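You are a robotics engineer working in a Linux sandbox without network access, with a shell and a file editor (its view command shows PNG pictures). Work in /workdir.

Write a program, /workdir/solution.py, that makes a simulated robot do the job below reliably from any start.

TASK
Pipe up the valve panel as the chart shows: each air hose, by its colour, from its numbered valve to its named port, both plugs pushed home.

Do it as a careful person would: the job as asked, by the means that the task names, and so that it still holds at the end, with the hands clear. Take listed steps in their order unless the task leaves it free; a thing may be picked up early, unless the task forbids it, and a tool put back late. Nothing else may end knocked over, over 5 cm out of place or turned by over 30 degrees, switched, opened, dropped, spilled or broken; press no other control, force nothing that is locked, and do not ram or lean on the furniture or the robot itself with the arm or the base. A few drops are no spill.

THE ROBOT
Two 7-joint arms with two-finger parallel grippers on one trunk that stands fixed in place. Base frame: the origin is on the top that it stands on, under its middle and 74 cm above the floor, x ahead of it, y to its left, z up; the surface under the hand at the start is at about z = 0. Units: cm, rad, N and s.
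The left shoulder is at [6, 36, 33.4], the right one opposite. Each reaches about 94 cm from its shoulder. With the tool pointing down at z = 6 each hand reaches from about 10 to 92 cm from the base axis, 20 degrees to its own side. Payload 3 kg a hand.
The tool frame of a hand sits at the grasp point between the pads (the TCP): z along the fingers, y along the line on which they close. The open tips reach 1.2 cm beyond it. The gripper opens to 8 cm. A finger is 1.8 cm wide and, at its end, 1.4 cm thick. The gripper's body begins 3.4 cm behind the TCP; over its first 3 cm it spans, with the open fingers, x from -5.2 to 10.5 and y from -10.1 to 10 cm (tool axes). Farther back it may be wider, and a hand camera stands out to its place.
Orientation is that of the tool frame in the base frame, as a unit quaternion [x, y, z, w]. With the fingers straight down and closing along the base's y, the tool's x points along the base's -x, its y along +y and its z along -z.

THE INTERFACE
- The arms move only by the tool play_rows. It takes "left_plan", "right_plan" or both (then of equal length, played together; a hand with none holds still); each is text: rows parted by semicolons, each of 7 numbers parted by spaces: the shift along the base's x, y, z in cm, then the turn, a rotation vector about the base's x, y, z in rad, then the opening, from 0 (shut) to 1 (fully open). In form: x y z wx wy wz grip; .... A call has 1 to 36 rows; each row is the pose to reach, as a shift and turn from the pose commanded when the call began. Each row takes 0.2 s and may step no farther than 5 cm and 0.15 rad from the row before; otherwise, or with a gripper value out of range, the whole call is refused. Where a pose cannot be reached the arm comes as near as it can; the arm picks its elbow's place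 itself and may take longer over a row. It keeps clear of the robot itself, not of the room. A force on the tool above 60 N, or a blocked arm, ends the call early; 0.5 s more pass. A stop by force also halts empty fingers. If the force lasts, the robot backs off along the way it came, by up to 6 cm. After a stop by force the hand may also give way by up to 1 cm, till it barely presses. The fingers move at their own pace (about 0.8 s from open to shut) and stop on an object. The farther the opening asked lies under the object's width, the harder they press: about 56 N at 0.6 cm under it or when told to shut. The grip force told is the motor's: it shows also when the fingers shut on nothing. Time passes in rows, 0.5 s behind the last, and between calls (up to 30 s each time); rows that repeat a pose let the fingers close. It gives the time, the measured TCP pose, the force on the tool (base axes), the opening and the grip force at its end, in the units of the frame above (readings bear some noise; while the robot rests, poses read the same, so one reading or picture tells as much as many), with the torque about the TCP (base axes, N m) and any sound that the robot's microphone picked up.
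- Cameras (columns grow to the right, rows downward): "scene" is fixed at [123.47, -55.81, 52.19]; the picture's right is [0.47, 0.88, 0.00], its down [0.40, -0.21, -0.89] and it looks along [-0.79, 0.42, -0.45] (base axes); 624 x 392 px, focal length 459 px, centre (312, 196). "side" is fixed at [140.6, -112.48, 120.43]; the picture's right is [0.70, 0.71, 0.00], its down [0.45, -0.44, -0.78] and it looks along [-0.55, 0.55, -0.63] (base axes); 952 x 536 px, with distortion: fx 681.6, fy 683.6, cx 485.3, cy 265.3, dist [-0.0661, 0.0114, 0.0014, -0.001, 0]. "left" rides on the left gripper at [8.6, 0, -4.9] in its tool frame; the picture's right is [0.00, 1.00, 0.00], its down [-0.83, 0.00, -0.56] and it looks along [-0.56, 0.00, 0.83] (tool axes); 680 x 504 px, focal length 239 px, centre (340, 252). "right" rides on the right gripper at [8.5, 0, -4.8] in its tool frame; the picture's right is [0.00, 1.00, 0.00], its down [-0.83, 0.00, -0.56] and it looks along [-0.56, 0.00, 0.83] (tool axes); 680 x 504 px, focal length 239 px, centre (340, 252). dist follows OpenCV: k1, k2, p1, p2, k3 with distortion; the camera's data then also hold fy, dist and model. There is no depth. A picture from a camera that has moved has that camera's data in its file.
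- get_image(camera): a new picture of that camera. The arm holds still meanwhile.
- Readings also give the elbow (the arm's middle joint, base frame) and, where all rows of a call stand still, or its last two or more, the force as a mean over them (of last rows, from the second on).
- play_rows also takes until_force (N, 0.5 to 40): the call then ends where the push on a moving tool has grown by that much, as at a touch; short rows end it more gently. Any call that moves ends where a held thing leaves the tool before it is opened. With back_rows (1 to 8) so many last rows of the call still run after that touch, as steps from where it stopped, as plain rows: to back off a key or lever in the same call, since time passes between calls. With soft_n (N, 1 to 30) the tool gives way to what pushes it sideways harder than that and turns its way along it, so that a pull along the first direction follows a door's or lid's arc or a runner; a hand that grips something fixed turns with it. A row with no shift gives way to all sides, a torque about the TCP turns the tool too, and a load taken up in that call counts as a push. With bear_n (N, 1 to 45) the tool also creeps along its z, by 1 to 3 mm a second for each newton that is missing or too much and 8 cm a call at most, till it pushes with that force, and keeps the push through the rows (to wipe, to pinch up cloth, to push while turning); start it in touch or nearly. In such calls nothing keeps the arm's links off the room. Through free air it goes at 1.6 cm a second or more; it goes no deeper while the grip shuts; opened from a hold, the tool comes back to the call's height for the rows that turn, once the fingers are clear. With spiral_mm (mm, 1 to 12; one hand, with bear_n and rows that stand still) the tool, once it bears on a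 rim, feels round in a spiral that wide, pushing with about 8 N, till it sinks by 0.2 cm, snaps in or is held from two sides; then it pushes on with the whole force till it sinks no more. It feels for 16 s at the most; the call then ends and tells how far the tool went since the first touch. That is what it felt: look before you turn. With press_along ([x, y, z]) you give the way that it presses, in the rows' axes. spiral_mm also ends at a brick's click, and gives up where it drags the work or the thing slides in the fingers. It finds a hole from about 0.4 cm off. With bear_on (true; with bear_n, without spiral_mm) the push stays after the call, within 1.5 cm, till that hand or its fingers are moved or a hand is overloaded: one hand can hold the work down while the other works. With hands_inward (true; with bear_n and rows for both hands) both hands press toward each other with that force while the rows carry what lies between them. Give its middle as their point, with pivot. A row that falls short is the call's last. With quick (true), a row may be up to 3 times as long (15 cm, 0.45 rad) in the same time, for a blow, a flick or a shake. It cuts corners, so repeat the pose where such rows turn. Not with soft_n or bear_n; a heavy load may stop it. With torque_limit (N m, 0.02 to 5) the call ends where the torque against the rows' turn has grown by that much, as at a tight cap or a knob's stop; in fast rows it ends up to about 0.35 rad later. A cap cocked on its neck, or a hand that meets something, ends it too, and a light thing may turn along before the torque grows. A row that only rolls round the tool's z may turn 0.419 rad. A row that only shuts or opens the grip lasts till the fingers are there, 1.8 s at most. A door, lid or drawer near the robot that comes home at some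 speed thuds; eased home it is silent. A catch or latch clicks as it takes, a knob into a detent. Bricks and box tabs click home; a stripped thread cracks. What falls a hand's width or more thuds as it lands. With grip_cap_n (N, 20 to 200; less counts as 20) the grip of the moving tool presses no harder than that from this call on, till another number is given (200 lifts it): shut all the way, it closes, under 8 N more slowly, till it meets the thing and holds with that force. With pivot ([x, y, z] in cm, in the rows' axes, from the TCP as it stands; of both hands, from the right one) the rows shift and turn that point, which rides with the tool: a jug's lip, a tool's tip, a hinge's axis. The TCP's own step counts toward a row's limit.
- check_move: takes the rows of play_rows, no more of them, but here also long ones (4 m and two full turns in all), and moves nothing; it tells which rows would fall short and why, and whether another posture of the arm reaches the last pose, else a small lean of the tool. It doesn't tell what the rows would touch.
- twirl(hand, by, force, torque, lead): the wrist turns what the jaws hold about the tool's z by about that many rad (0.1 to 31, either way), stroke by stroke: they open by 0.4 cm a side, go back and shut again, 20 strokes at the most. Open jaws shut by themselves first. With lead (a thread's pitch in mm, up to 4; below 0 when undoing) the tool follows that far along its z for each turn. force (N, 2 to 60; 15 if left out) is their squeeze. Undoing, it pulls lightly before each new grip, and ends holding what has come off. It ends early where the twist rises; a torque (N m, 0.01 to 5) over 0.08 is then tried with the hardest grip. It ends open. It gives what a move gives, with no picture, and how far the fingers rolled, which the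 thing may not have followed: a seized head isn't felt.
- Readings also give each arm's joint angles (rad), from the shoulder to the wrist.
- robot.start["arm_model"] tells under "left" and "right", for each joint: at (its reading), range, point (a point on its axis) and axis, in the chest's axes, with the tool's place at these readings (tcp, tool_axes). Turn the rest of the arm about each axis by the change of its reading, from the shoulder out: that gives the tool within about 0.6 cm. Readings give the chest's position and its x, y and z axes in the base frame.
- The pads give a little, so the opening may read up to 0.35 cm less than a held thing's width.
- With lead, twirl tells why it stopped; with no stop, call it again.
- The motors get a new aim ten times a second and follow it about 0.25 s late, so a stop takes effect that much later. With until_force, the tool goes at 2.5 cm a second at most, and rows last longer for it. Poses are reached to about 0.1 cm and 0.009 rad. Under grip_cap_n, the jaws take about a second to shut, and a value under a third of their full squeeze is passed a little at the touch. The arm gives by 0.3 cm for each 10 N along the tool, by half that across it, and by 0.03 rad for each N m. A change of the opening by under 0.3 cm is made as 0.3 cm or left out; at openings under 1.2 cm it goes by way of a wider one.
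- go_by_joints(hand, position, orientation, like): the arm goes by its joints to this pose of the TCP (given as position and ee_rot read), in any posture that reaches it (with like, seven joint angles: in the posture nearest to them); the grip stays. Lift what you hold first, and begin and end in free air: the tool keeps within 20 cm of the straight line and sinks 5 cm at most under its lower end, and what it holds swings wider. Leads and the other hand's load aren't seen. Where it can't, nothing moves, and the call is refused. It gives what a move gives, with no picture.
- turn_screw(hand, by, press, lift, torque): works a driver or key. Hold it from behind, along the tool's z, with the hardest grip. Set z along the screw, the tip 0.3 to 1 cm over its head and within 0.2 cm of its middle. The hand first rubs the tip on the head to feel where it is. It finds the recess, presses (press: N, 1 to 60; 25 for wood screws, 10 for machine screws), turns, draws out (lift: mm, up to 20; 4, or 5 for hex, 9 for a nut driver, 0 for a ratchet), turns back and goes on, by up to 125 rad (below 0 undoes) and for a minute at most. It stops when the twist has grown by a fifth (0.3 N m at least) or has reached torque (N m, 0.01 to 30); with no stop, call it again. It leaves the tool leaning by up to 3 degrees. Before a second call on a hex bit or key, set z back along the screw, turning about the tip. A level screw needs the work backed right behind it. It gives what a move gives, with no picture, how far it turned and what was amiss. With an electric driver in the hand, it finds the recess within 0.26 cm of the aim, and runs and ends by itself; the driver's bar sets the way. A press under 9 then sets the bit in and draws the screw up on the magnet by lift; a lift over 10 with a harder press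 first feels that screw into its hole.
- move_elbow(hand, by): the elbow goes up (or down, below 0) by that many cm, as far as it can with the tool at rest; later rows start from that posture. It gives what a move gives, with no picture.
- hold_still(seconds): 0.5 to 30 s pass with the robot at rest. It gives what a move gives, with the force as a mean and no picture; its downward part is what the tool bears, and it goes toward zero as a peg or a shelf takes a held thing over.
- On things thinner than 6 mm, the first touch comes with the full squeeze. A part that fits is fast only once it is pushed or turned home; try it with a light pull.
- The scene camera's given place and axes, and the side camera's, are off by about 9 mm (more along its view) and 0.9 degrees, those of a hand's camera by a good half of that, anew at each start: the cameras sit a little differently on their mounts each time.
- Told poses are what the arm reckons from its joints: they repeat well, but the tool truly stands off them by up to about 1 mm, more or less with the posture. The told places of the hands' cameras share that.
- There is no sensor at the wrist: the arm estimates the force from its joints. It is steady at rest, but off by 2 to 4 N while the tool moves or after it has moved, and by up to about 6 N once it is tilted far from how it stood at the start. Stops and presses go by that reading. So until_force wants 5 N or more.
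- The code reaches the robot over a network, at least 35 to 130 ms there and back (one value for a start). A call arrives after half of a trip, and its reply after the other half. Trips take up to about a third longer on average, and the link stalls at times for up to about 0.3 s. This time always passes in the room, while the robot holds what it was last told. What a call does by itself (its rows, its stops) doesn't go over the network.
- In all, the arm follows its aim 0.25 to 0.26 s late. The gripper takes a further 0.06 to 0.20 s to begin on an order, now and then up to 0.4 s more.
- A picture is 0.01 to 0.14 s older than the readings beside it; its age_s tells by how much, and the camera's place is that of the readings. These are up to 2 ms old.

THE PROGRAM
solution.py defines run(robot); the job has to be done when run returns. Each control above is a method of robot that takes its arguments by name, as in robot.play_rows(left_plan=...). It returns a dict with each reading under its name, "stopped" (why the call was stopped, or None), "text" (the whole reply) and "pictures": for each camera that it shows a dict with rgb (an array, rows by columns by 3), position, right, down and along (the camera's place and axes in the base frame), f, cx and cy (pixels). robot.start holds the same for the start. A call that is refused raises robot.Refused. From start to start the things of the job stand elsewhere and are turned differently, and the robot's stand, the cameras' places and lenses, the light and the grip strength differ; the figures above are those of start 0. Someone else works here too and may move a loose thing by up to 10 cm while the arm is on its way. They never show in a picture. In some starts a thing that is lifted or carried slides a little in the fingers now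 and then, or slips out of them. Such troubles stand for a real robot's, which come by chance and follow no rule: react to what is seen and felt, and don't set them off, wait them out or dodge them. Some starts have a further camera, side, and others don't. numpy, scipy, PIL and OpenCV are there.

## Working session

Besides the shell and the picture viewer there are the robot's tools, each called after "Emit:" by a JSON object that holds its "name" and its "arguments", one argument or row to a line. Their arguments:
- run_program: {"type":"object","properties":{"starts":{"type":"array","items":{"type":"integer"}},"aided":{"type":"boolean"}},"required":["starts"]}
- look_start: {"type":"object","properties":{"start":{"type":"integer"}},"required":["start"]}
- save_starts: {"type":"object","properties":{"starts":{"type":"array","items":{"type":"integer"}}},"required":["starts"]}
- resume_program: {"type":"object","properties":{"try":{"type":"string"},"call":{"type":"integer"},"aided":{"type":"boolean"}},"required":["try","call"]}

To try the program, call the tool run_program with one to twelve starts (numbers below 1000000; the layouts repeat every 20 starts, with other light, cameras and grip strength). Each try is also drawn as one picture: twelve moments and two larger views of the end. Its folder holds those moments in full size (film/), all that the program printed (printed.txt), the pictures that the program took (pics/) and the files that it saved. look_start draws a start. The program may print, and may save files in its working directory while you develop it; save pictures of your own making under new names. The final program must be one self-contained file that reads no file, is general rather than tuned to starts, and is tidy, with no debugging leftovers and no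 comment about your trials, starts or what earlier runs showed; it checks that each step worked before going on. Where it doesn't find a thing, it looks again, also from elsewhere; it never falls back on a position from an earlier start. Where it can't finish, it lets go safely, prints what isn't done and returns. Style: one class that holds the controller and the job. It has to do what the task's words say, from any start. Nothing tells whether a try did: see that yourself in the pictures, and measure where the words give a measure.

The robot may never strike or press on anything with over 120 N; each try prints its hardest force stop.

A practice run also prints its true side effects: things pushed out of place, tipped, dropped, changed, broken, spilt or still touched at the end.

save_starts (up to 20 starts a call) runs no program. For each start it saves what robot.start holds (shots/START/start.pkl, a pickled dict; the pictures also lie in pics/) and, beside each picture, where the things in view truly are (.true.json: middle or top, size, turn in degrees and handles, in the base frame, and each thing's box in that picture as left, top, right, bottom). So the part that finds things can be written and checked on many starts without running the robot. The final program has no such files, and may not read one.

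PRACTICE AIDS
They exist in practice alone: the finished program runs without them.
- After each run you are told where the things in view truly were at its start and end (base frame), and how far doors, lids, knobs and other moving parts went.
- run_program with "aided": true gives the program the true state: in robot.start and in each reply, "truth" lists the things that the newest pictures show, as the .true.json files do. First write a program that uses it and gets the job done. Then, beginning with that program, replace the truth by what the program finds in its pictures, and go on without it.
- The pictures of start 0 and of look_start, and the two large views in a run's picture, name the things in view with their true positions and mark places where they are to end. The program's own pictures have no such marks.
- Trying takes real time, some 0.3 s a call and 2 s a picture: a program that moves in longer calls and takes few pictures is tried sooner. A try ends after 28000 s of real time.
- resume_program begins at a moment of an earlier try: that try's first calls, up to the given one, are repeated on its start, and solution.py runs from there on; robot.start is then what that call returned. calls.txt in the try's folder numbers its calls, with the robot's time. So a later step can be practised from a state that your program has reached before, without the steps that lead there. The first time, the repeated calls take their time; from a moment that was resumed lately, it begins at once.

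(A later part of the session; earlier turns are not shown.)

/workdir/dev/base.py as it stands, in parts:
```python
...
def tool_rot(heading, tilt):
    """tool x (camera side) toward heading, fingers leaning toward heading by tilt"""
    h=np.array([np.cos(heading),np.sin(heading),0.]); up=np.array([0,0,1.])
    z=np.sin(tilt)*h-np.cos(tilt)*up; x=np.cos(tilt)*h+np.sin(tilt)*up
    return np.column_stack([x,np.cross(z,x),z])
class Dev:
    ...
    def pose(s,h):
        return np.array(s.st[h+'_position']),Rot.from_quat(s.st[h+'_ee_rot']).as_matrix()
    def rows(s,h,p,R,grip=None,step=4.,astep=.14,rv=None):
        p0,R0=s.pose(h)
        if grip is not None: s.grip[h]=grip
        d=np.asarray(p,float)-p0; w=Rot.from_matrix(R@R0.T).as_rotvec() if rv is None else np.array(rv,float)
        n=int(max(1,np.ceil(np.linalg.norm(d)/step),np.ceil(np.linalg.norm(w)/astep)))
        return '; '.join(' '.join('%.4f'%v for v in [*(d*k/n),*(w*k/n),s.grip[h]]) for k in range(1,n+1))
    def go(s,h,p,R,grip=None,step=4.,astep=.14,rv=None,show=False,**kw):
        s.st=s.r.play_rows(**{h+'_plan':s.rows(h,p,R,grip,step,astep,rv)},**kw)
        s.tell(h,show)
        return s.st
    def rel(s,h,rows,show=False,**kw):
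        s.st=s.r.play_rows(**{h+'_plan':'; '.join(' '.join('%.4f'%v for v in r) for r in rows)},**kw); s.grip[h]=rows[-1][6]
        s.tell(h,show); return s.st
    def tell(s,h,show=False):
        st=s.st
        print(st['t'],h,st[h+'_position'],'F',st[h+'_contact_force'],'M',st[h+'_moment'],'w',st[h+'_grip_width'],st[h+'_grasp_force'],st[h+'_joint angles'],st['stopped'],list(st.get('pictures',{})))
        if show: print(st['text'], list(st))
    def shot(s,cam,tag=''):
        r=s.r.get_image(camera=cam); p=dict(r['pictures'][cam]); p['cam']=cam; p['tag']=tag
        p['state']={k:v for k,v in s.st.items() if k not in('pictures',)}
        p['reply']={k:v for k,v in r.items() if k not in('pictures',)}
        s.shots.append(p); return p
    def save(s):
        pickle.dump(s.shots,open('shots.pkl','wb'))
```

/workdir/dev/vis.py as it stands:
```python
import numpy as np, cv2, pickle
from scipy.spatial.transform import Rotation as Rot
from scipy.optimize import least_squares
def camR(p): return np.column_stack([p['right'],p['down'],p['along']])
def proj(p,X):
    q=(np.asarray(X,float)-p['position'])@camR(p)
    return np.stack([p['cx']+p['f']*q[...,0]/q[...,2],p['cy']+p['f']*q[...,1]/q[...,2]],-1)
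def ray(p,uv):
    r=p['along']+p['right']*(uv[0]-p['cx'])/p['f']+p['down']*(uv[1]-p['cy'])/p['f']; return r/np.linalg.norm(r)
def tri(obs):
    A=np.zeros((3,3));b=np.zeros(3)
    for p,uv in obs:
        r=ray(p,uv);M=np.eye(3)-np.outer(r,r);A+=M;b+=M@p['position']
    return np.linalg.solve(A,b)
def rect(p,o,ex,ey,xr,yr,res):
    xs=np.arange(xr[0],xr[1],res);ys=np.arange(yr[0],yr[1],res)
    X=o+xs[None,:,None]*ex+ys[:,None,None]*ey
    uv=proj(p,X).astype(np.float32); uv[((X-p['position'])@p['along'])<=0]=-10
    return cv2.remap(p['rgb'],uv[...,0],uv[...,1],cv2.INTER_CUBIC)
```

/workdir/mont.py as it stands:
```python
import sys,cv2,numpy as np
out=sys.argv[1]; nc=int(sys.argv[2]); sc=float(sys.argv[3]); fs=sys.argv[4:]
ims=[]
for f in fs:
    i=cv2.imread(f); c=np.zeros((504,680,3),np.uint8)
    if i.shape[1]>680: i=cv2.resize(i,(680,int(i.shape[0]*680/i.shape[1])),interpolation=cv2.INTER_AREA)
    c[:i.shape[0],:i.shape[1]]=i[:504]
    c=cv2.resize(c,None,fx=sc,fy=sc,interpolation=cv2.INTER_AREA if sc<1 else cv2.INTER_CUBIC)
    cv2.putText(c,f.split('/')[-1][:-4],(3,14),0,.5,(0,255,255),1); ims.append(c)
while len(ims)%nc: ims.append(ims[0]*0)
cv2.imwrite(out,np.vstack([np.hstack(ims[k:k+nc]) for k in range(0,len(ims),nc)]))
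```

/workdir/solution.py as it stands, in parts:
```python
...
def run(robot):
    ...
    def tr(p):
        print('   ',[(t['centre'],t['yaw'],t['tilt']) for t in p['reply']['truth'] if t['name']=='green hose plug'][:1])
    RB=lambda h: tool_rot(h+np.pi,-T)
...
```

View /workdir/tmp/a.png

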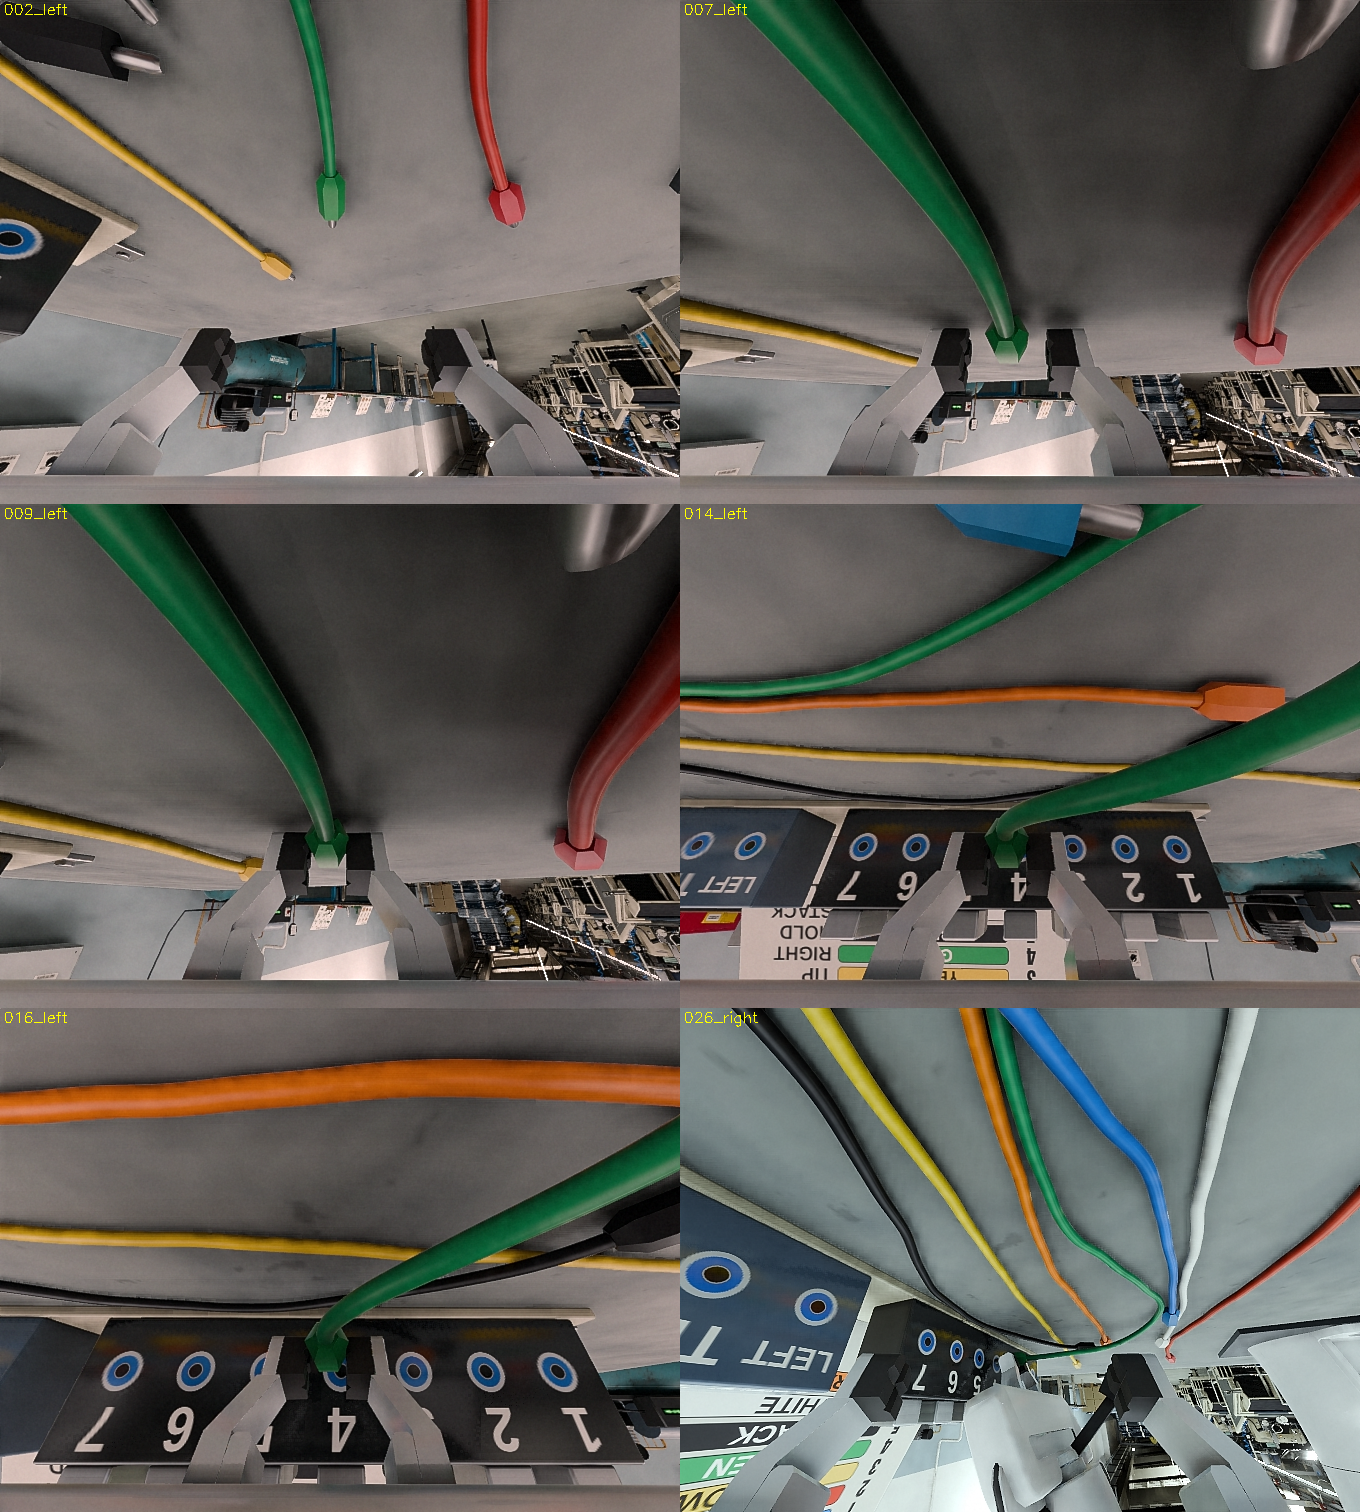

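View /workdir/tmp/b.png

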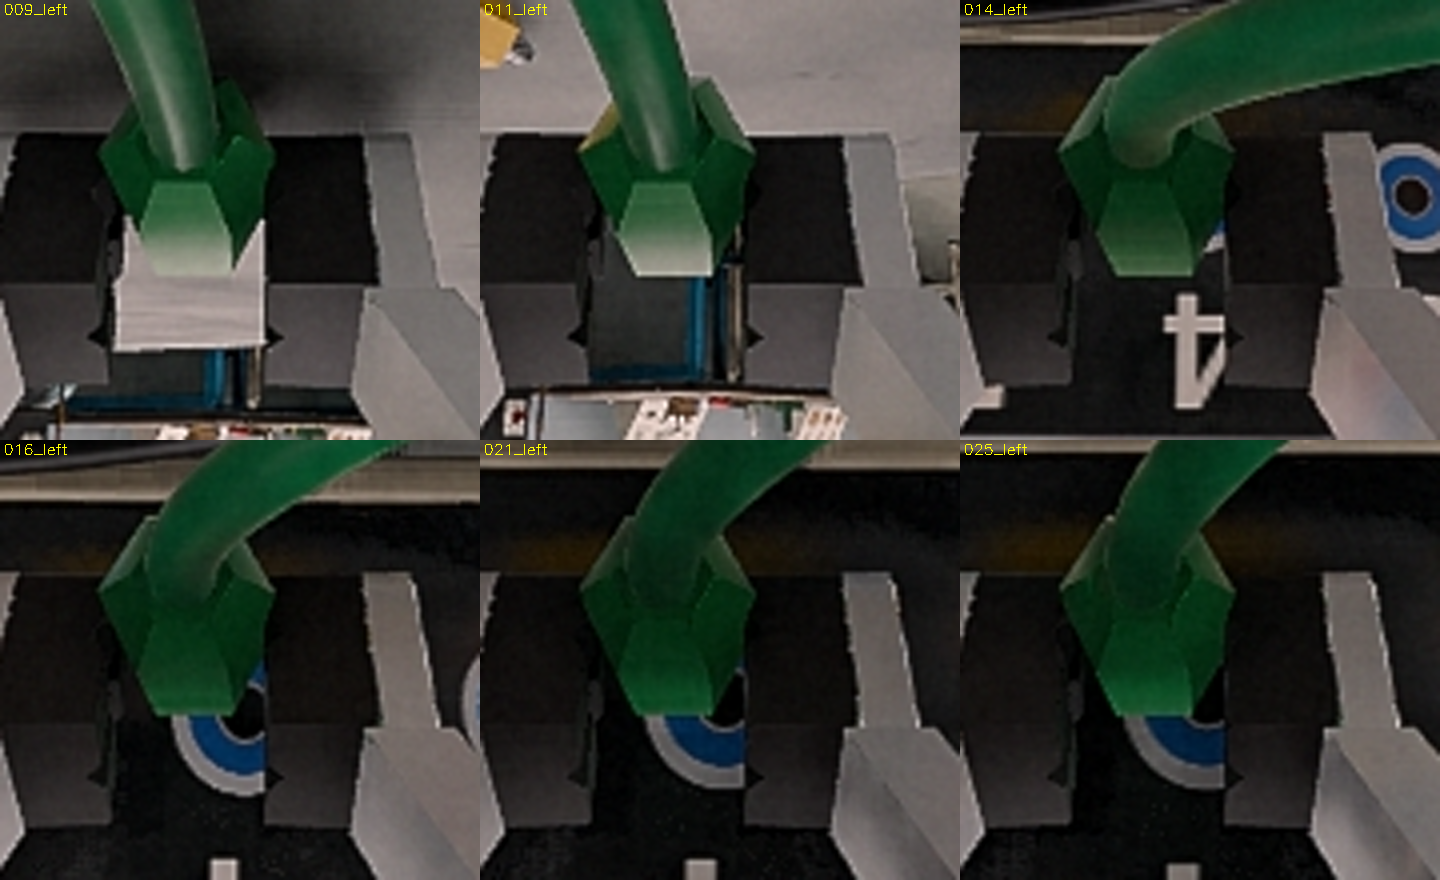

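```bash
cd /workdir; cat >> dev/vis.py <<'EOF'
def ring_template(res=.05,R=1.35):
    n=int(round(R/res)); g=np.arange(-n,n+1)*res; r=np.hypot(*np.meshgrid(g,g))
    t=np.zeros(r.shape+(3,),np.float32)+(30,35,42)
    for rad,c in((1.1,(160,160,165)),(.8,(20,80,160)),(.36,(15,15,15))):
        a=np.clip((rad-r)/res+.5,0,1)[...,None]; t=t*(1-a)+a*np.array(c)
    return cv2.GaussianBlur(t.astype(np.float32),(0,0),1.2)
TPL=ring_template()
def find_ring(p,X,u,search=1.0,res=.05):
    m=1.35+search
    uv=proj(p,X)
    if (X-p['position'])@p['along']<2 or not(10<uv[0]<670 and 10<uv[1]<494): return None,0
    im=rect(p,X,u,np.array([0,0,-1.]),(-m,m+1e-6),(-m,m+1e-6),res).astype(np.float32)
    s=cv2.matchTemplate(im,TPL,cv2.TM_CCOEFF_NORMED); j,i=np.unravel_index(s.argmax(),s.shape)
    if min(i,j)==0 or max(i,j)==s.shape[0]-1: return None,0
    dx=(s[j,i+1]-s[j,i-1])/2/(2*s[j,i]-s[j,i+1]-s[j,i-1]); dy=(s[j+1,i]-s[j-1,i])/2/(2*s[j,i]-s[j+1,i]-s[j-1,i])
    return proj(p,X+u*((i+dx)*res-search)-np.array([0,0,(j+dy)*res-search])),s[j,i]
def corr(p,x):
    q=dict(p); R=camR(p); q['position']=p['position']+R@x[:3]; R=R@Rot.from_rotvec(x[3:6]).as_matrix(); q['right'],q['down'],q['along']=R.T
    if len(x)>6: q['f']=p['f']*(1+x[6])
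    return q
def sockets(x):
    u=np.array([np.cos(x[3]),np.sin(x[3]),0]); s=np.r_[np.arange(7)*x[4],x[5]+np.arange(7)*x[4]]
    return x[:3]+s[:,None]*u,u
EOF
cat > tmp/t.py <<'EOF'
import sys; sys.path.insert(0,'dev')
from vis import *
np.set_printoptions(precision=3,suppress=True,linewidth=160)
S=[p for r in ('002','003','004') for p in pickle.load(open(f'runs/{r}_start3/shots.pkl','rb')) if p['cam'] in('left','right')]
x=np.r_[44.86,24.2,3.2,np.arctan2(-25.08,-1.93),4.2,34.2,np.zeros(14)]
cx=lambda x,p: corr(p,x[6:13] if p['cam']=='left' else x[13:20])
for it in range(3):
    X,u=sockets(x); obs=[]
    for k,p in enumerate(S):
        q=cx(x,p); o=[]
        for j in range(14):
            uv,s=find_ring(q,X[j],u,1.5 if it==0 else .5)
            if s>.8:o.append((j,*uv,s))
        if o: obs.append((k,np.array(o)))
    def res(x):
        X,u=sockets(x)
        return np.concatenate([(proj(cx(x,S[k]),X[o[:,0].astype(int)])-o[:,1:3]).ravel() for k,o in obs]+[x[6:]/np.tile([.5]*3+[.01]*3+[.02],2)*.3])
    x=least_squares(res,x,loss='soft_l1').x; print(x,res(x).std())
X,u=sockets(x)
for k,o in obs:
    e=proj(cx(x,S[k]),X[o[:,0].astype(int)])-o[:,1:3]; print(k,S[k]['cam'],len(o),e.mean(0),e.std(0),o[:,3].mean().round(2))
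print(X[3]); np.save('tmp/x3.npy',x)
EOF
python3 tmp/t.py
```

```text
[45.252 24.707  3.372 -1.652  4.192 34.191  0.533  0.104  0.051 -0.011 -0.    -0.003 -0.001  0.525 -0.223  0.576 -0.003  0.005 -0.003 -0.003] 0.26585821507398577
[45.256 24.718  3.389 -1.653  4.194 34.19   0.53   0.116  0.046 -0.011  0.    -0.003 -0.002  0.526 -0.235  0.542 -0.004  0.005 -0.003 -0.002] 0.27571403361654057
[45.256 24.718  3.389 -1.653  4.194 34.19   0.53   0.116  0.047 -0.011  0.    -0.003 -0.002  0.526 -0.236  0.542 -0.004  0.005 -0.003 -0.002] 0.2760731536462049
0 left 10 [ 0.02  -0.156] [0.07  0.057] 0.91
1 left 3 [0.08  0.106] [0.104 0.06 ] 0.91
2 left 5 [-0.01   0.221] [0.113 0.069] 0.91
3 left 13 [-0.214  0.006] [0.1   0.138] 0.92
4 left 11 [0.001 0.088] [0.108 0.104] 0.92
5 right 10 [0.305 0.097] [0.112 0.149] 0.89
6 right 3 [-0.081 -0.217] [0.062 0.011] 0.86
9 left 6 [0.621 0.272] [0.052 0.056] 0.87
10 right 6 [-0.416 -0.032] [0.304 0.164] 0.9
16 right 1 [ 0.165 -1.019] [0. 0.] 0.91
18 right 3 [0.032 0.133] [0.535 0.41 ] 0.86
25 left 6 [ 0.332 -0.072] [0.231 0.047] 0.91
26 left 4 [-0.062 -0.335] [0.174 0.045] 0.91
27 left 4 [0.198 0.061] [0.269 0.128] 0.91
28 right 5 [0.08  0.174] [0.199 0.173] 0.88
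29 left 5 [-0.542 -0.118] [0.269 0.101] 0.89
30 right 4 [0.125 0.19 ] [0.194 0.187] 0.89
[44.229 12.178  3.389]
```

```bash
cd /workdir; cat runs/004_start3/calls.txt | tail -8; cat > dev/e4.py <<'EOF'
def run(robot):
    d=Dev(robot); up=np.array([0,0,1.]); h='left'; d.grip[h]=0
    s=np.array([44.229,12.178,3.389]); u=np.array([np.cos(-1.653),np.sin(-1.653),0]);n=np.cross([0,0,1],u); hd=np.arctan2(n[1],n[0]); F=np.array([u,n,up])
    T=.4; RB=tool_rot(hd+np.pi,-T)
    def rep(t): print('  ##',t,(F@(d.pose(h)[0]-s-up*.88)).round(2),(F@d.st[h+'_contact_force']).round(1),(F@Rot.from_matrix(d.pose(h)[1]@RB.T).as_rotvec()).round(3),[l for l in d.st['text'].split('\n') if not l.startswith(('left_','right','chest','t:','left joints'))])
    try:
        for du,dz in((0,0),(.15,0),(.3,0),(-.15,0),(-.3,0),(0,.15),(0,.3),(0,-.15),(0,-.3)):
            for k in range(2): d.go(h,s-n*3.3+up*(.88+dz)+u*du,RB,step=1); rep('pre %s %s'%(du,dz))
            d.rel(h,[[*(n*k*.1),0,0,0,0] for k in range(1,20)],until_force=8); rep('touch')
            d.rel(h,[[*(-n*1),0,0,0,0]]); rep('back')
        d.go(h,s-n*3.1+up*(.88+.2)+u*.25,RB,step=1); rep('pre')
        d.rel(h,[[0,0,0,0,0,0,0]]*3,bear_n=12,spiral_mm=5,press_along=n.tolist()); rep('spiral'); d.shot(h)
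        for f in (15,20,25,30,40):
            d.rel(h,[[0,0,0,0,0,0,0]]*5,bear_n=f,press_along=n.tolist()); rep('bear %d'%f)
        p=d.shot(h); print([t for t in p['reply']['truth'] if t['name']=='green hose plug'])
        d.rel(h,[[*(-n*k*.1),0,0,0,0] for k in range(1,10)],until_force=6); rep('pull')
        d.rel(h,[[0,0,0,0,0,0,.27]]*2)
        d.rel(h,[[*(-n*1+up*2),0,0,0,.27],[*(-n*2+up*6),0,0,0,.27]]); p=d.shot(h); print([t for t in p['reply']['truth'] if t['name']=='green hose plug'])
        d.shot('right')
    finally: d.save()
EOF
cat dev/base.py dev/kin.py dev/e4.py > solution.py
```

```text
15 16.2 s go_by_joints
16 18.1 s play_rows
17 19.3 s play_rows
18 19.3 s get_image
19 19.4 s get_image
20 22.4 s play_rows
21 22.6 s get_image
22 22.7 s get_image
```

Emit:
{"name": "resume_program", "arguments": {
  "try": "004_start3",
  "call": 17,
  "aided": true
}}

```text
start 3: the program ran to its end; ended at 86 s after 50 calls; force stops 0; side effects: none; picture: runs/005_start3/film.png
truly, at the start (base frame, cm): blue air hose middle [29.0, -16.6, -0.2]; blue hose plug middle [25.8, 13.8, 0.1], turned -152.0 degrees; blue hose plug middle [37.7, -46.7, 0.1], turned -14.0 degrees; red air hose middle [18.9, 10.0, -0.3]; red hose plug middle [23.9, 40.9, 0.1], turned -171.0 degrees; red hose plug middle [17.1, -20.9, 0.1], turned 171.0 degrees; yellow air hose middle [36.0, 7.3, -0.2]; yellow hose plug middle [41.4, 38.6, 0.1], turned 31.0 degrees; yellow hose plug middle [28.6, -23.4, 0.1], turned -112.0 degrees; green air hose middle [28.4, 4.3, -0.3]; green hose plug middle [32.6, 34.4, 0.1], turned -47.0 degrees; green hose plug middle [23.3, -26.5, 0.1], turned -175.0 degrees; black air hose middle [38.2, -4.4, -0.2]; black hose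 plug middle [35.1, 23.8, 0.1], turned -49.0 degrees; black hose plug middle [37.2, -33.7, 0.1], turned -138.0 degrees; white air hose middle [22.4, -6.2, -0.3]
truly, at the end (base frame, cm): blue air hose middle [28.9, -16.5, -0.2]; blue hose plug middle [23.8, 14.2, 0.1], turned -3.0 degrees; blue hose plug middle [37.7, -46.7, 0.1], turned -9.0 degrees; red air hose middle [18.9, 10.0, -0.3]; red hose plug middle [23.9, 40.9, 0.1], turned -171.0 degrees; red hose plug middle [17.1, -20.9, 0.1], turned 171.0 degrees; yellow air hose middle [36.0, 7.3, -0.2]; yellow hose plug middle [41.4, 38.6, 0.1], turned 47.0 degrees; yellow hose plug middle [28.6, -23.4, 0.1], turned -112.0 degrees; green air hose middle [28.3, 1.1, 0.4]; green hose plug middle [43.5, 12.2, 3.3], turned 24.0 degrees; green hose plug middle [22.5, -26.6, 0.1], turned 163.0 degrees; black air hose middle [38.2, -4.4, -0.2]; black hose plug middle [35.1, 23.8, 0.1], turned -48.0 degrees; black hose plug middle [37.2, -33.7, 0.1], turned -138.0 degrees; white air hose middle [22.2, -6.2, -0.3]
o sides; the commanded pose is now the measured one []
  ## spiral [-0.03 -2.02 -0.01] [-0.7  0.4  0.3] [-0.011 -0.001 -0.004] ['the left tool went since the first touch: [0.87, 0.29, -0.2]', 'stopped in row 3 (left hand): it sank and bears again, or is held from two sides; the commanded pose is now the measured one']
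74.1 left [42.28, 12.39, 4.26] F [-14.4, 1.7, 4.2] M [-0.04, -0.15, 0.19] w 1.46 33.2 [0.826, 0.449, 0.014, 2.66, 0.819, -0.363, -0.075] None []
  ## bear 15 [-0.05 -1.96 -0.01] [ -0.5 -14.5   4.2] [-0.017  0.001 -0.007] []
75.7 left [42.33, 12.39, 4.26] F [-19.5, 1.8, 5.6] M [-0.01, -0.23, 0.14] w 1.46 33.4 [0.827, 0.447, 0.01, 2.658, 0.819, -0.358, -0.077] None []
  ## bear 20 [-0.06 -1.91 -0.01] [ -0.2 -19.6   5.6] [-0.019 -0.001 -0.01 ] []
77.3 left [42.66, 12.37, 4.27] F [-19.5, 2.4, 5.2] M [0.0, -0.15, 0.07] w 1.46 32.9 [0.831, 0.45, 0.003, 2.651, 0.82, -0.351, -0.084] None []
  ## bear 25 [-0.06 -1.58  0.  ] [ -0.8 -19.6   5.2] [-0.021  0.001 -0.007] ['heard: snap']
78.8 left [42.81, 12.33, 4.28] F [-30.0, 4.6, 7.8] M [-0.13, -0.15, 0.09] w 1.46 32.9 [0.843, 0.45, -0.01, 2.644, 0.834, -0.339, -0.091] None []
  ## bear 30 [-0.03 -1.43  0.01] [ -2.1 -30.3   7.8] [-0.023  0.002 -0.005] []
80.4 left [42.82, 12.32, 4.28] F [-38.1, 5.2, 9.9] M [-0.12, -0.1, 0.11] w 1.46 32.8 [0.852, 0.449, -0.017, 2.641, 0.84, -0.33, -0.098] None []
  ## bear 40 [-0.03 -1.42  0.01] [ -2.1 -38.4   9.9] [-0.028  0.003 -0.007] []
[{'name': 'green hose plug', 'centre': [43.5, 12.2, 3.4], 'size': [1.4, 1.6, 4.4], 'yaw': 99.0, 'tilt': 90, 'foot_top_z': [2.6, 4.1]}, {'name': 'green hose plug', 'centre': [22.5, -26.6, 0.1], 'size': [1.4, 1.6, 4.4], 'yaw': 163.0, 'tilt': 90, 'foot_top_z': [-1.0, 1.1]}]
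82.8 left [42.82, 12.32, 4.26] F [-12.2, 2.0, 4.1] M [-0.12, 0.03, 0.04] w 1.46 32.8 [0.833, 0.45, -0.002, 2.646, 0.826, -0.346, -0.084] None []
  ## pull [-0.03 -1.42 -0.01] [ -1.  -12.3   4.1] [-0.021 -0.002 -0.004] []
84.4 left [42.82, 12.32, 4.26] F [-1.1, 0.9, 1.1] M [-0.14, -0.2, -0.01] w 2.16 0.0 [0.833, 0.45, -0.002, 2.646, 0.826, -0.346, -0.084] None []
85.9 left [41.18, 12.54, 10.27] F [2.5, 0.8, 1.7] M [-0.06, 0.06, 0.05] w 2.16 0.0 [1.574, 0.3, -0.649, 2.695, 1.185, -0.122, -0.312] None []
[{'name': 'green hose plug', 'centre': [43.5, 12.2, 3.3], 'size': [1.4, 1.6, 4.4], 'yaw': 24.0, 'tilt': 90, 'foot_top_z': [2.6, 4.1]}, {'name': 'green hose plug', 'centre': [22.5, -26.6, 0.1], 'size': [1.4, 1.6, 4.4], 'yaw': 163.0, 'tilt': 90, 'foot_top_z': [-1.0, 1.1]}]
```

```bash
cd /workdir; grep "##" runs/005_start3/printed.txt | grep -v back| cut -c1-120 | head -32;  P=runs/005_start3/pics; python3 mont.py tmp/a.png 2 1 $(ls $P/*left.png | tail -2)
```

```text
  ## pre 0 0 [ 0.06 -3.3  -0.03] [-1.9 -2.3 -0.2] [-0.003  0.002 -0.001] []
  ## pre 0 0 [-0.03 -3.29 -0.04] [-1.5 -2.9 -0.9] [-0.003  0.002 -0.001] []
  ## touch [-0.04 -2.07 -0.04] [0.  1.  0.2] [ 0.003  0.003 -0.005] ["stopped in row 17 (left hand): the force on the to
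  ## pre 0.15 0 [ 0.13 -3.3   0.06] [-1.2  0.7 -0.2] [ 0.003 -0.004  0.004] []
  ## pre 0.15 0 [ 0.14 -3.32  0.06] [-1.2  0.7 -0.3] [ 0.003 -0.004  0.004] []
  ## touch [ 0.   -2.47 -0.03] [-2.7 -0.6 -0.4] [-0.001  0.001  0.007] ["stopped in row 12 (left hand): the force on the
  ## pre 0.3 0 [ 0.26 -3.25  0.07] [-1.4 -0.1  0. ] [ 0.001 -0.002  0.   ] []
  ## pre 0.3 0 [ 0.28 -3.35 -0.05] [-0.8  0.   1.1] [-0.001  0.001 -0.001] []
  ## touch [ 0.26 -2.86 -0.05] [-0.4  0.2  2.4] [-0.001  0.001 -0.001] ["stopped in row 9 (left hand): the force on the 
  ## pre -0.15 0 [-0.14 -3.29  0.1 ] [-3.4 -0.3 -0.8] [ 0.001 -0.001  0.006] []
  ## pre -0.15 0 [-0.18 -3.27 -0.05] [-3.3  0.2 -0.1] [-0.001 -0.001 -0.004] []
  ## touch [-0.06 -2.54  0.01] [-1.7 -0.4 -0.5] [ 0.001 -0.001 -0.004] ["stopped in row 10 (left hand): the force on the
  ## pre -0.3 0 [-0.28 -3.3  -0.04] [-2.7 -1.   1.8] [-0.001  0.001 -0.003] []
  ## pre -0.3 0 [-0.27 -3.3   0.05] [-2.6 -0.4  0.5] [ 0.001 -0.001  0.005] []
  ## touch [-0.3  -2.84  0.02] [-1.9 -2.1  1.5] [ 0.001 -0.001  0.005] ["stopped in row 8 (left hand): the force on the 
  ## pre 0 0.15 [ 0.05 -3.29  0.21] [-2.3  0.6  1. ] [-0.001  0.001 -0.001] []
  ## pre 0 0.15 [-0.09 -3.32  0.1 ] [-1.4  1.3  2.3] [-0.001  0.003 -0.001] []
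  ## touch [-0.04 -2.31 -0.01] [-2.3  2.4  0. ] [-0.007  0.001 -0.005] ["stopped in row 14 (left hand): the force on the
  ## pre 0 0.3 [ 0.05 -3.28  0.36] [-2.6 -0.2 -0.7] [0.001 0.002 0.003] []
  ## pre 0 0.3 [ 0.04 -3.29  0.29] [-3.5  2.4 -0.5] [-0.005 -0.005 -0.006] []
  ## touch [-0.01 -2.86  0.2 ] [-2.4 -0.8 -0.1] [-0.003 -0.001 -0.006] ["stopped in row 8 (left hand): the force on the 
  ## pre 0 -0.15 [-0.06 -3.27 -0.18] [-2.3  1.8  2.5] [-0.003 -0.     0.003] []
  ## pre 0 -0.15 [ 0.06 -3.4  -0.12] [-1.9  1.1  2.7] [ 0.007 -0.002  0.002] []
  ## touch [-0.01 -2.52 -0.06] [-1.6 -1.6  0.6] [ 0.007 -0.002  0.002] ["stopped in row 11 (left hand): the force on the
  ## pre 0 -0.3 [ 0.04 -3.29 -0.31] [-1.9  1.1  1.7] [-0.003 -0.002 -0.008] []
  ## pre 0 -0.3 [ 0.05 -3.27 -0.32] [-1.7  0.1  1.1] [-0.001  0.006  0.004] []
  ## touch [ 0.03 -2.85 -0.34] [-2.4 -0.9  1.4] [-0.003  0.006  0.004] ["stopped in row 8 (left hand): the force on the 
  ## pre [ 0.3  -3.08  0.17] [-2.6  0.1 -0.4] [ 0.007 -0.002  0.002] []
  ## spiral [-0.03 -2.02 -0.01] [-0.7  0.4  0.3] [-0.011 -0.001 -0.004] ['the left tool went since the first touch: [0.8
  ## bear 15 [-0.05 -1.96 -0.01] [ -0.5 -14.5   4.2] [-0.017  0.001 -0.007] []
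  ## bear 20 [-0.06 -1.91 -0.01] [ -0.2 -19.6   5.6] [-0.019 -0.001 -0.01 ] []
  ## bear 25 [-0.06 -1.58  0.  ] [ -0.8 -19.6   5.2] [-0.021  0.001 -0.007] ['heard: snap']
```

View /workdir/tmp/a.png

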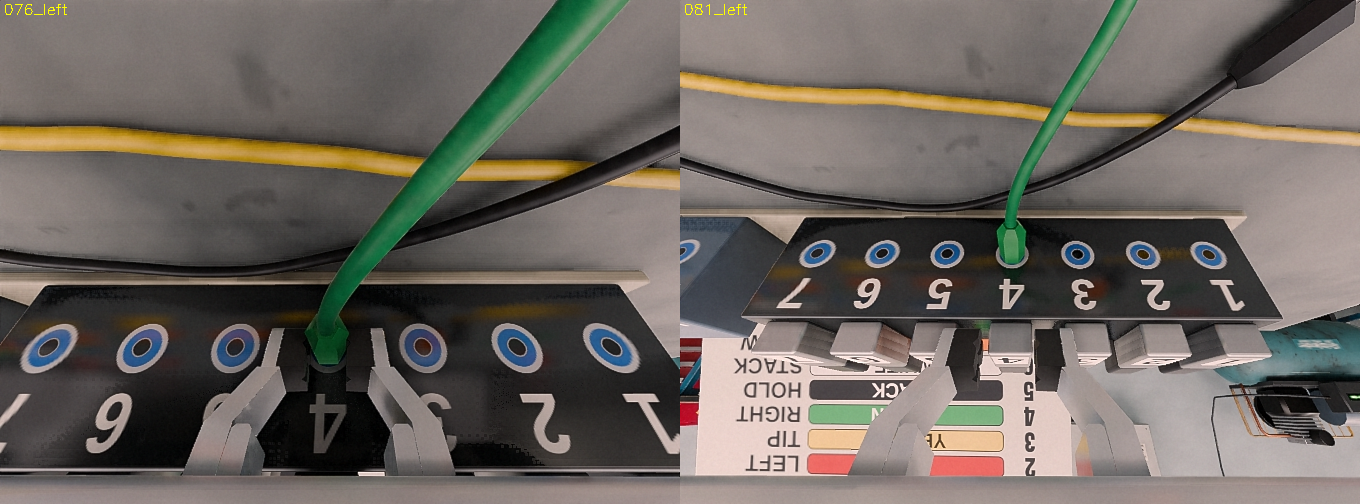

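```bash
cd /workdir; mkdir -p src; cat > src/a_geom.py <<'EOF'
# ---------------------------------------------------------------- geometry and pictures


def unit(v):
    v = np.asarray(v, float)
    return v / np.linalg.norm(v, axis=-1, keepdims=True)


def level(angle):
    """The horizontal unit vector with this bearing."""
    return np.array([np.cos(angle), np.sin(angle), 0.0])


def bearing(v):
    return float(np.arctan2(v[1], v[0]))


def wrap(angle):
    return (angle + np.pi) % (2 * np.pi) - np.pi


def turn(vector):
    return Rotation.from_rotvec(vector).as_matrix()


def turn_between(start, end):
    return Rotation.from_matrix(end @ np.swapaxes(start, -1, -2)).as_rotvec()


def tool_axes(heading, lean, camera_ahead=True):
    """The tool's axes with the fingers leaning from straight down toward a heading."""
    z = np.sin(lean) * level(heading) - np.cos(lean) * UP
    x = (np.cos(lean) * level(heading) + np.sin(lean) * UP) * (1 if camera_ahead else -1)
    return np.column_stack([x, np.cross(z, x), z])


def make_view(picture, camera):
    """A picture with its camera; pixel centres lie at whole numbers."""
    axes = np.column_stack([picture["right"], picture["down"], picture["along"]])
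    return Bag(camera=camera, rgb=np.ascontiguousarray(picture["rgb"]),
               place=np.array(picture["position"], float),
               axes=Rotation.from_matrix(axes).as_matrix(),
               focal=np.array([picture["f"], picture.get("fy", picture["f"])]),
               centre=np.array([picture["cx"], picture["cy"]]) - 0.5,
               radial=np.array(picture.get("dist", (0, 0)))[:2])


def remount(view, error):
    """The view with its camera shifted and turned by a mounting error."""
    return Bag(**{**vars(view), "place": view.place + view.axes @ error[:3],
                  "axes": view.axes @ turn(error[3:])})


def project(view, points):
    """Pixels of points in space; those behind the camera land far outside."""
    local = (np.asarray(points) - view.place) @ view.axes
    ray = local[..., :2] / np.maximum(local[..., 2:], 1e-3)
    if view.radial.any():
        r2 = np.minimum((ray ** 2).sum(-1, keepdims=True), 2.0)
        ray = ray * (1 + view.radial[0] * r2 + view.radial[1] * r2 ** 2)
    return np.clip(view.centre + view.focal * ray, -9999, 9999)


def in_frame(view, pixels, margin=2):
    size = np.array(view.rgb.shape[1::-1])
    return ((pixels >= margin) & (pixels <= size - 1 - margin)).all(-1)


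def sample(image, pixels):
    """The image's values at a two-dimensional array of pixels."""
    return cv2.remap(image, pixels.astype(np.float32), None, cv2.INTER_LINEAR,
                     borderMode=cv2.BORDER_REPLICATE)


def lattice(origin, across, down, columns, rows):
    """The points of a plane, laid out like a picture."""
    return origin + columns[None, :, None] * across + rows[:, None, None] * down


def span(low, high, step):
    return low + step * np.arange(round((high - low) / step) + 1)


def ramp(value, zero, one):
    return np.clip((value - zero) / (one - zero), 0, 1).astype(np.float32)


def disc(radius):
    size = 2 * int(round(radius)) + 1
    return cv2.getStructuringElement(cv2.MORPH_ELLIPSE, (size, size))


EOF
cat > src/0_head.py <<'EOF'
"""Pipes up the valve panel as its chart shows. Lengths are in cm, angles in rad."""
from types import SimpleNamespace as Bag

import cv2
import numpy as np
from scipy.optimize import least_squares, linear_sum_assignment
from scipy.spatial.transform import Rotation

UP = np.array([0.0, 0.0, 1.0])
HANDS = ("left", "right")

EOF
cat > src/b_panel.py <<'EOF'
# ---------------------------------------------------------------- the panel


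def guess_panels(views):
    """Likely places of the panel, best first: a slate block in line with a black one."""
    xs, ys = span(0, 110, 0.5), span(-75, 75, 0.5)
    slate, black, seen = np.zeros((3, len(ys), len(xs)), np.float32)
    for view in views:
        top = project(view, lattice(0 * UP, level(0), level(np.pi / 2),
                                    span(20, 70, 1), span(-35, 35, 1)))
        if in_frame(view, top).sum() < 100:
            continue
        grey = np.median(sample(view.rgb, top)[in_frame(view, top)], axis=0)
        pixels = project(view, lattice(8.2 * UP, level(0), level(np.pi / 2), xs, ys))
        red, green, blue = np.moveaxis((sample(view.rgb, pixels) + 4.0) / (grey + 4), -1, 0)
        inside = in_frame(view, pixels)
        slate += inside * ramp(blue / red, 1.1, 1.25) * ramp(blue / red, 3.0, 2.3) * (blue > green)
        black += inside * ramp(np.maximum(red, green), 0.7, 0.45) * ramp(blue / red, 1.45, 1.25)
        seen += inside
    slate, black = slate / (seen + 0.5), black / (seen + 0.5)
    x, y = np.meshgrid(span(-40, 40, 0.5), span(-40, 40, 0.5))
    guesses = []
    for yaw in np.radians(np.arange(0, 360, 2)):
        along, depth = x * np.cos(yaw) + y * np.sin(yaw), y * np.cos(yaw) - x * np.sin(yaw)
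        score = 1.0
        for evidence, middle in ((black, -17.1), (slate, 17.1)):
            outside = np.maximum(abs(along - middle) - 14.9, abs(depth - 2.6) - 2.6)
            block, rim = ramp(outside, 0.3, -0.3), ramp(abs(outside - 1.7), 1.8, 1.2)
            kernel = block / block.sum() - 0.7 * rim / rim.sum()
            score = score * np.maximum(cv2.filter2D(evidence, -1, kernel,
                                                    borderType=cv2.BORDER_CONSTANT), 0)
        row, column = np.unravel_index(score.argmax(), score.shape)
        first = np.array([xs[column], ys[row], 4.0]) - 29.7 * level(yaw)
        guesses.append((score.max(), np.r_[first, yaw, 4.2, 34.2]))
    distinct = []
    for _, guess in sorted(guesses, key=lambda g: -g[0]):
        if all(abs(wrap(guess[3] - other[3])) > 0.3 for other in distinct):
            distinct.append(guess)
    return distinct[:3]


EOF
cat > lib.py <<'EOF'
import glob,pickle,sys,time,json
for _f in sorted(glob.glob('/workdir/src/*.py')): exec(compile(open(_f).read(),_f,'exec'))
np.set_printoptions(precision=3,suppress=True,linewidth=170)
def start(i): return pickle.load(open(f'/workdir/shots/{i}/start.pkl','rb'))
def tile(ims,nc,out='tmp/a.png'):
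    ims=list(ims); H=max(i.shape[0] for i in ims); W=max(i.shape[1] for i in ims)
    ims=[np.pad(i if i.ndim==3 else np.dstack([i]*3),((0,H-i.shape[0]+2),(0,W-i.shape[1]+2),(0,0))) for i in ims]
    while len(ims)%nc: ims.append(ims[0]*0)
    cv2.imwrite(out,np.vstack([np.hstack(ims[k:k+nc]) for k in range(0,len(ims),nc)])[...,::-1])
def label(im,t,at=(2,12),c=(255,255,0)):
    im=np.ascontiguousarray(im); cv2.putText(im,str(t),at,0,.45,(0,0,0),3); cv2.putText(im,str(t),at,0,.45,c,1); return im
EOF
cat > tmp/t.py <<'EOF'
exec(open('lib.py').read())
ims=[];G={}
for i in range(20):
    d=start(i); V=[make_view(p,k) for k,p in d['pictures'].items()]
    t=time.time(); g=guess_panels(V)[0]; g2=guess_panels(V[:3])[0]; G[i]=g
    print(i,g[:4],g2[:4]-g[:4],round(time.time()-t,1))
    u=level(g[3]);n=np.cross(UP,u)
    v=max([V[0],V[3]],key=lambda v:unit(v.place-g[:3]-30*u)[2])
    im=sample(v.rgb,project(v,lattice(g[:3]+4.2*UP,u,-n,span(-10,70,.2),span(-35,15,.2))))
    for a,b in((-2.3,27.5),(31.9,61.7)): cv2.rectangle(im,(int((a+10)*5),int(29.8*5)),(int((b+10)*5),175),(255,0,0))
    ims.append(label(im,i))
tile(ims,4); pickle.dump(G,open('tmp/G.pkl','wb'))
EOF
python3 tmp/t.py
```

```text
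0 [24.463  2.604  4.     6.178] [-0.874  1.529  0.    -0.035] 2.6
1 [45.    21.2    4.     4.712] [0.  3.5 0.  0. ] 2.6
2 [48.604 35.037  4.     4.608] [ 8.573 -0.291  0.    -0.209] 2.6
3 [50.157 23.249  4.     4.538] [-7.121  1.933  0.     0.14 ] 2.7
4 [ 78.749 -23.157   4.      2.967] [0. 0. 0. 0.] 2.6
5 [18.751  2.657  4.     6.109] [ 1.931  2.528  0.    -0.07 ] 2.6
6 [19.963  3.604  4.     6.178] [ 1.126  2.029  0.    -0.035] 2.5
7 [44.5    7.2    4.     4.712] [-8.157 -1.451  0.     0.175] 2.5
8 [47.657 31.249  4.     4.538] [ 7.501 -5.84   0.    -0.175] 2.6
9 [ 37.108 -46.622   4.      2.164] [ 7.82  71.25   0.     2.618] 2.5
10 [ 4.315 -1.318  4.     1.326] [43.757 50.945  0.     3.316] 2.5
11 [26.091  9.158  4.     5.934] [ 86.446 -28.284   0.     -3.176] 2.6
12 [50.175 22.551  4.     4.503] [-0.99  -0.733  0.    -0.035] 2.5
13 [47.5   17.7    4.     4.712] [-9.157 -2.951  0.     0.175] 2.5
14 [46.463 13.682  4.     4.747] [-1.535 -0.054  0.     0.035] 2.5
15 [25.463  3.104  4.     6.178] [-3.5  1.   0.   0. ] 2.5
16 [38.325 19.551  4.     4.922] [-1.  4.  0.  0.] 2.5
17 [36.815 12.318  4.     4.957] [ 8.613  0.31   0.    -0.175] 2.5
18 [45.537 36.682  4.     4.677] [-0.5  0.5  0.   0. ] 2.6
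19 [24.089  1.633  4.     6.144] [ 0.861  7.553  0.    -0.14 ] 2.6
```

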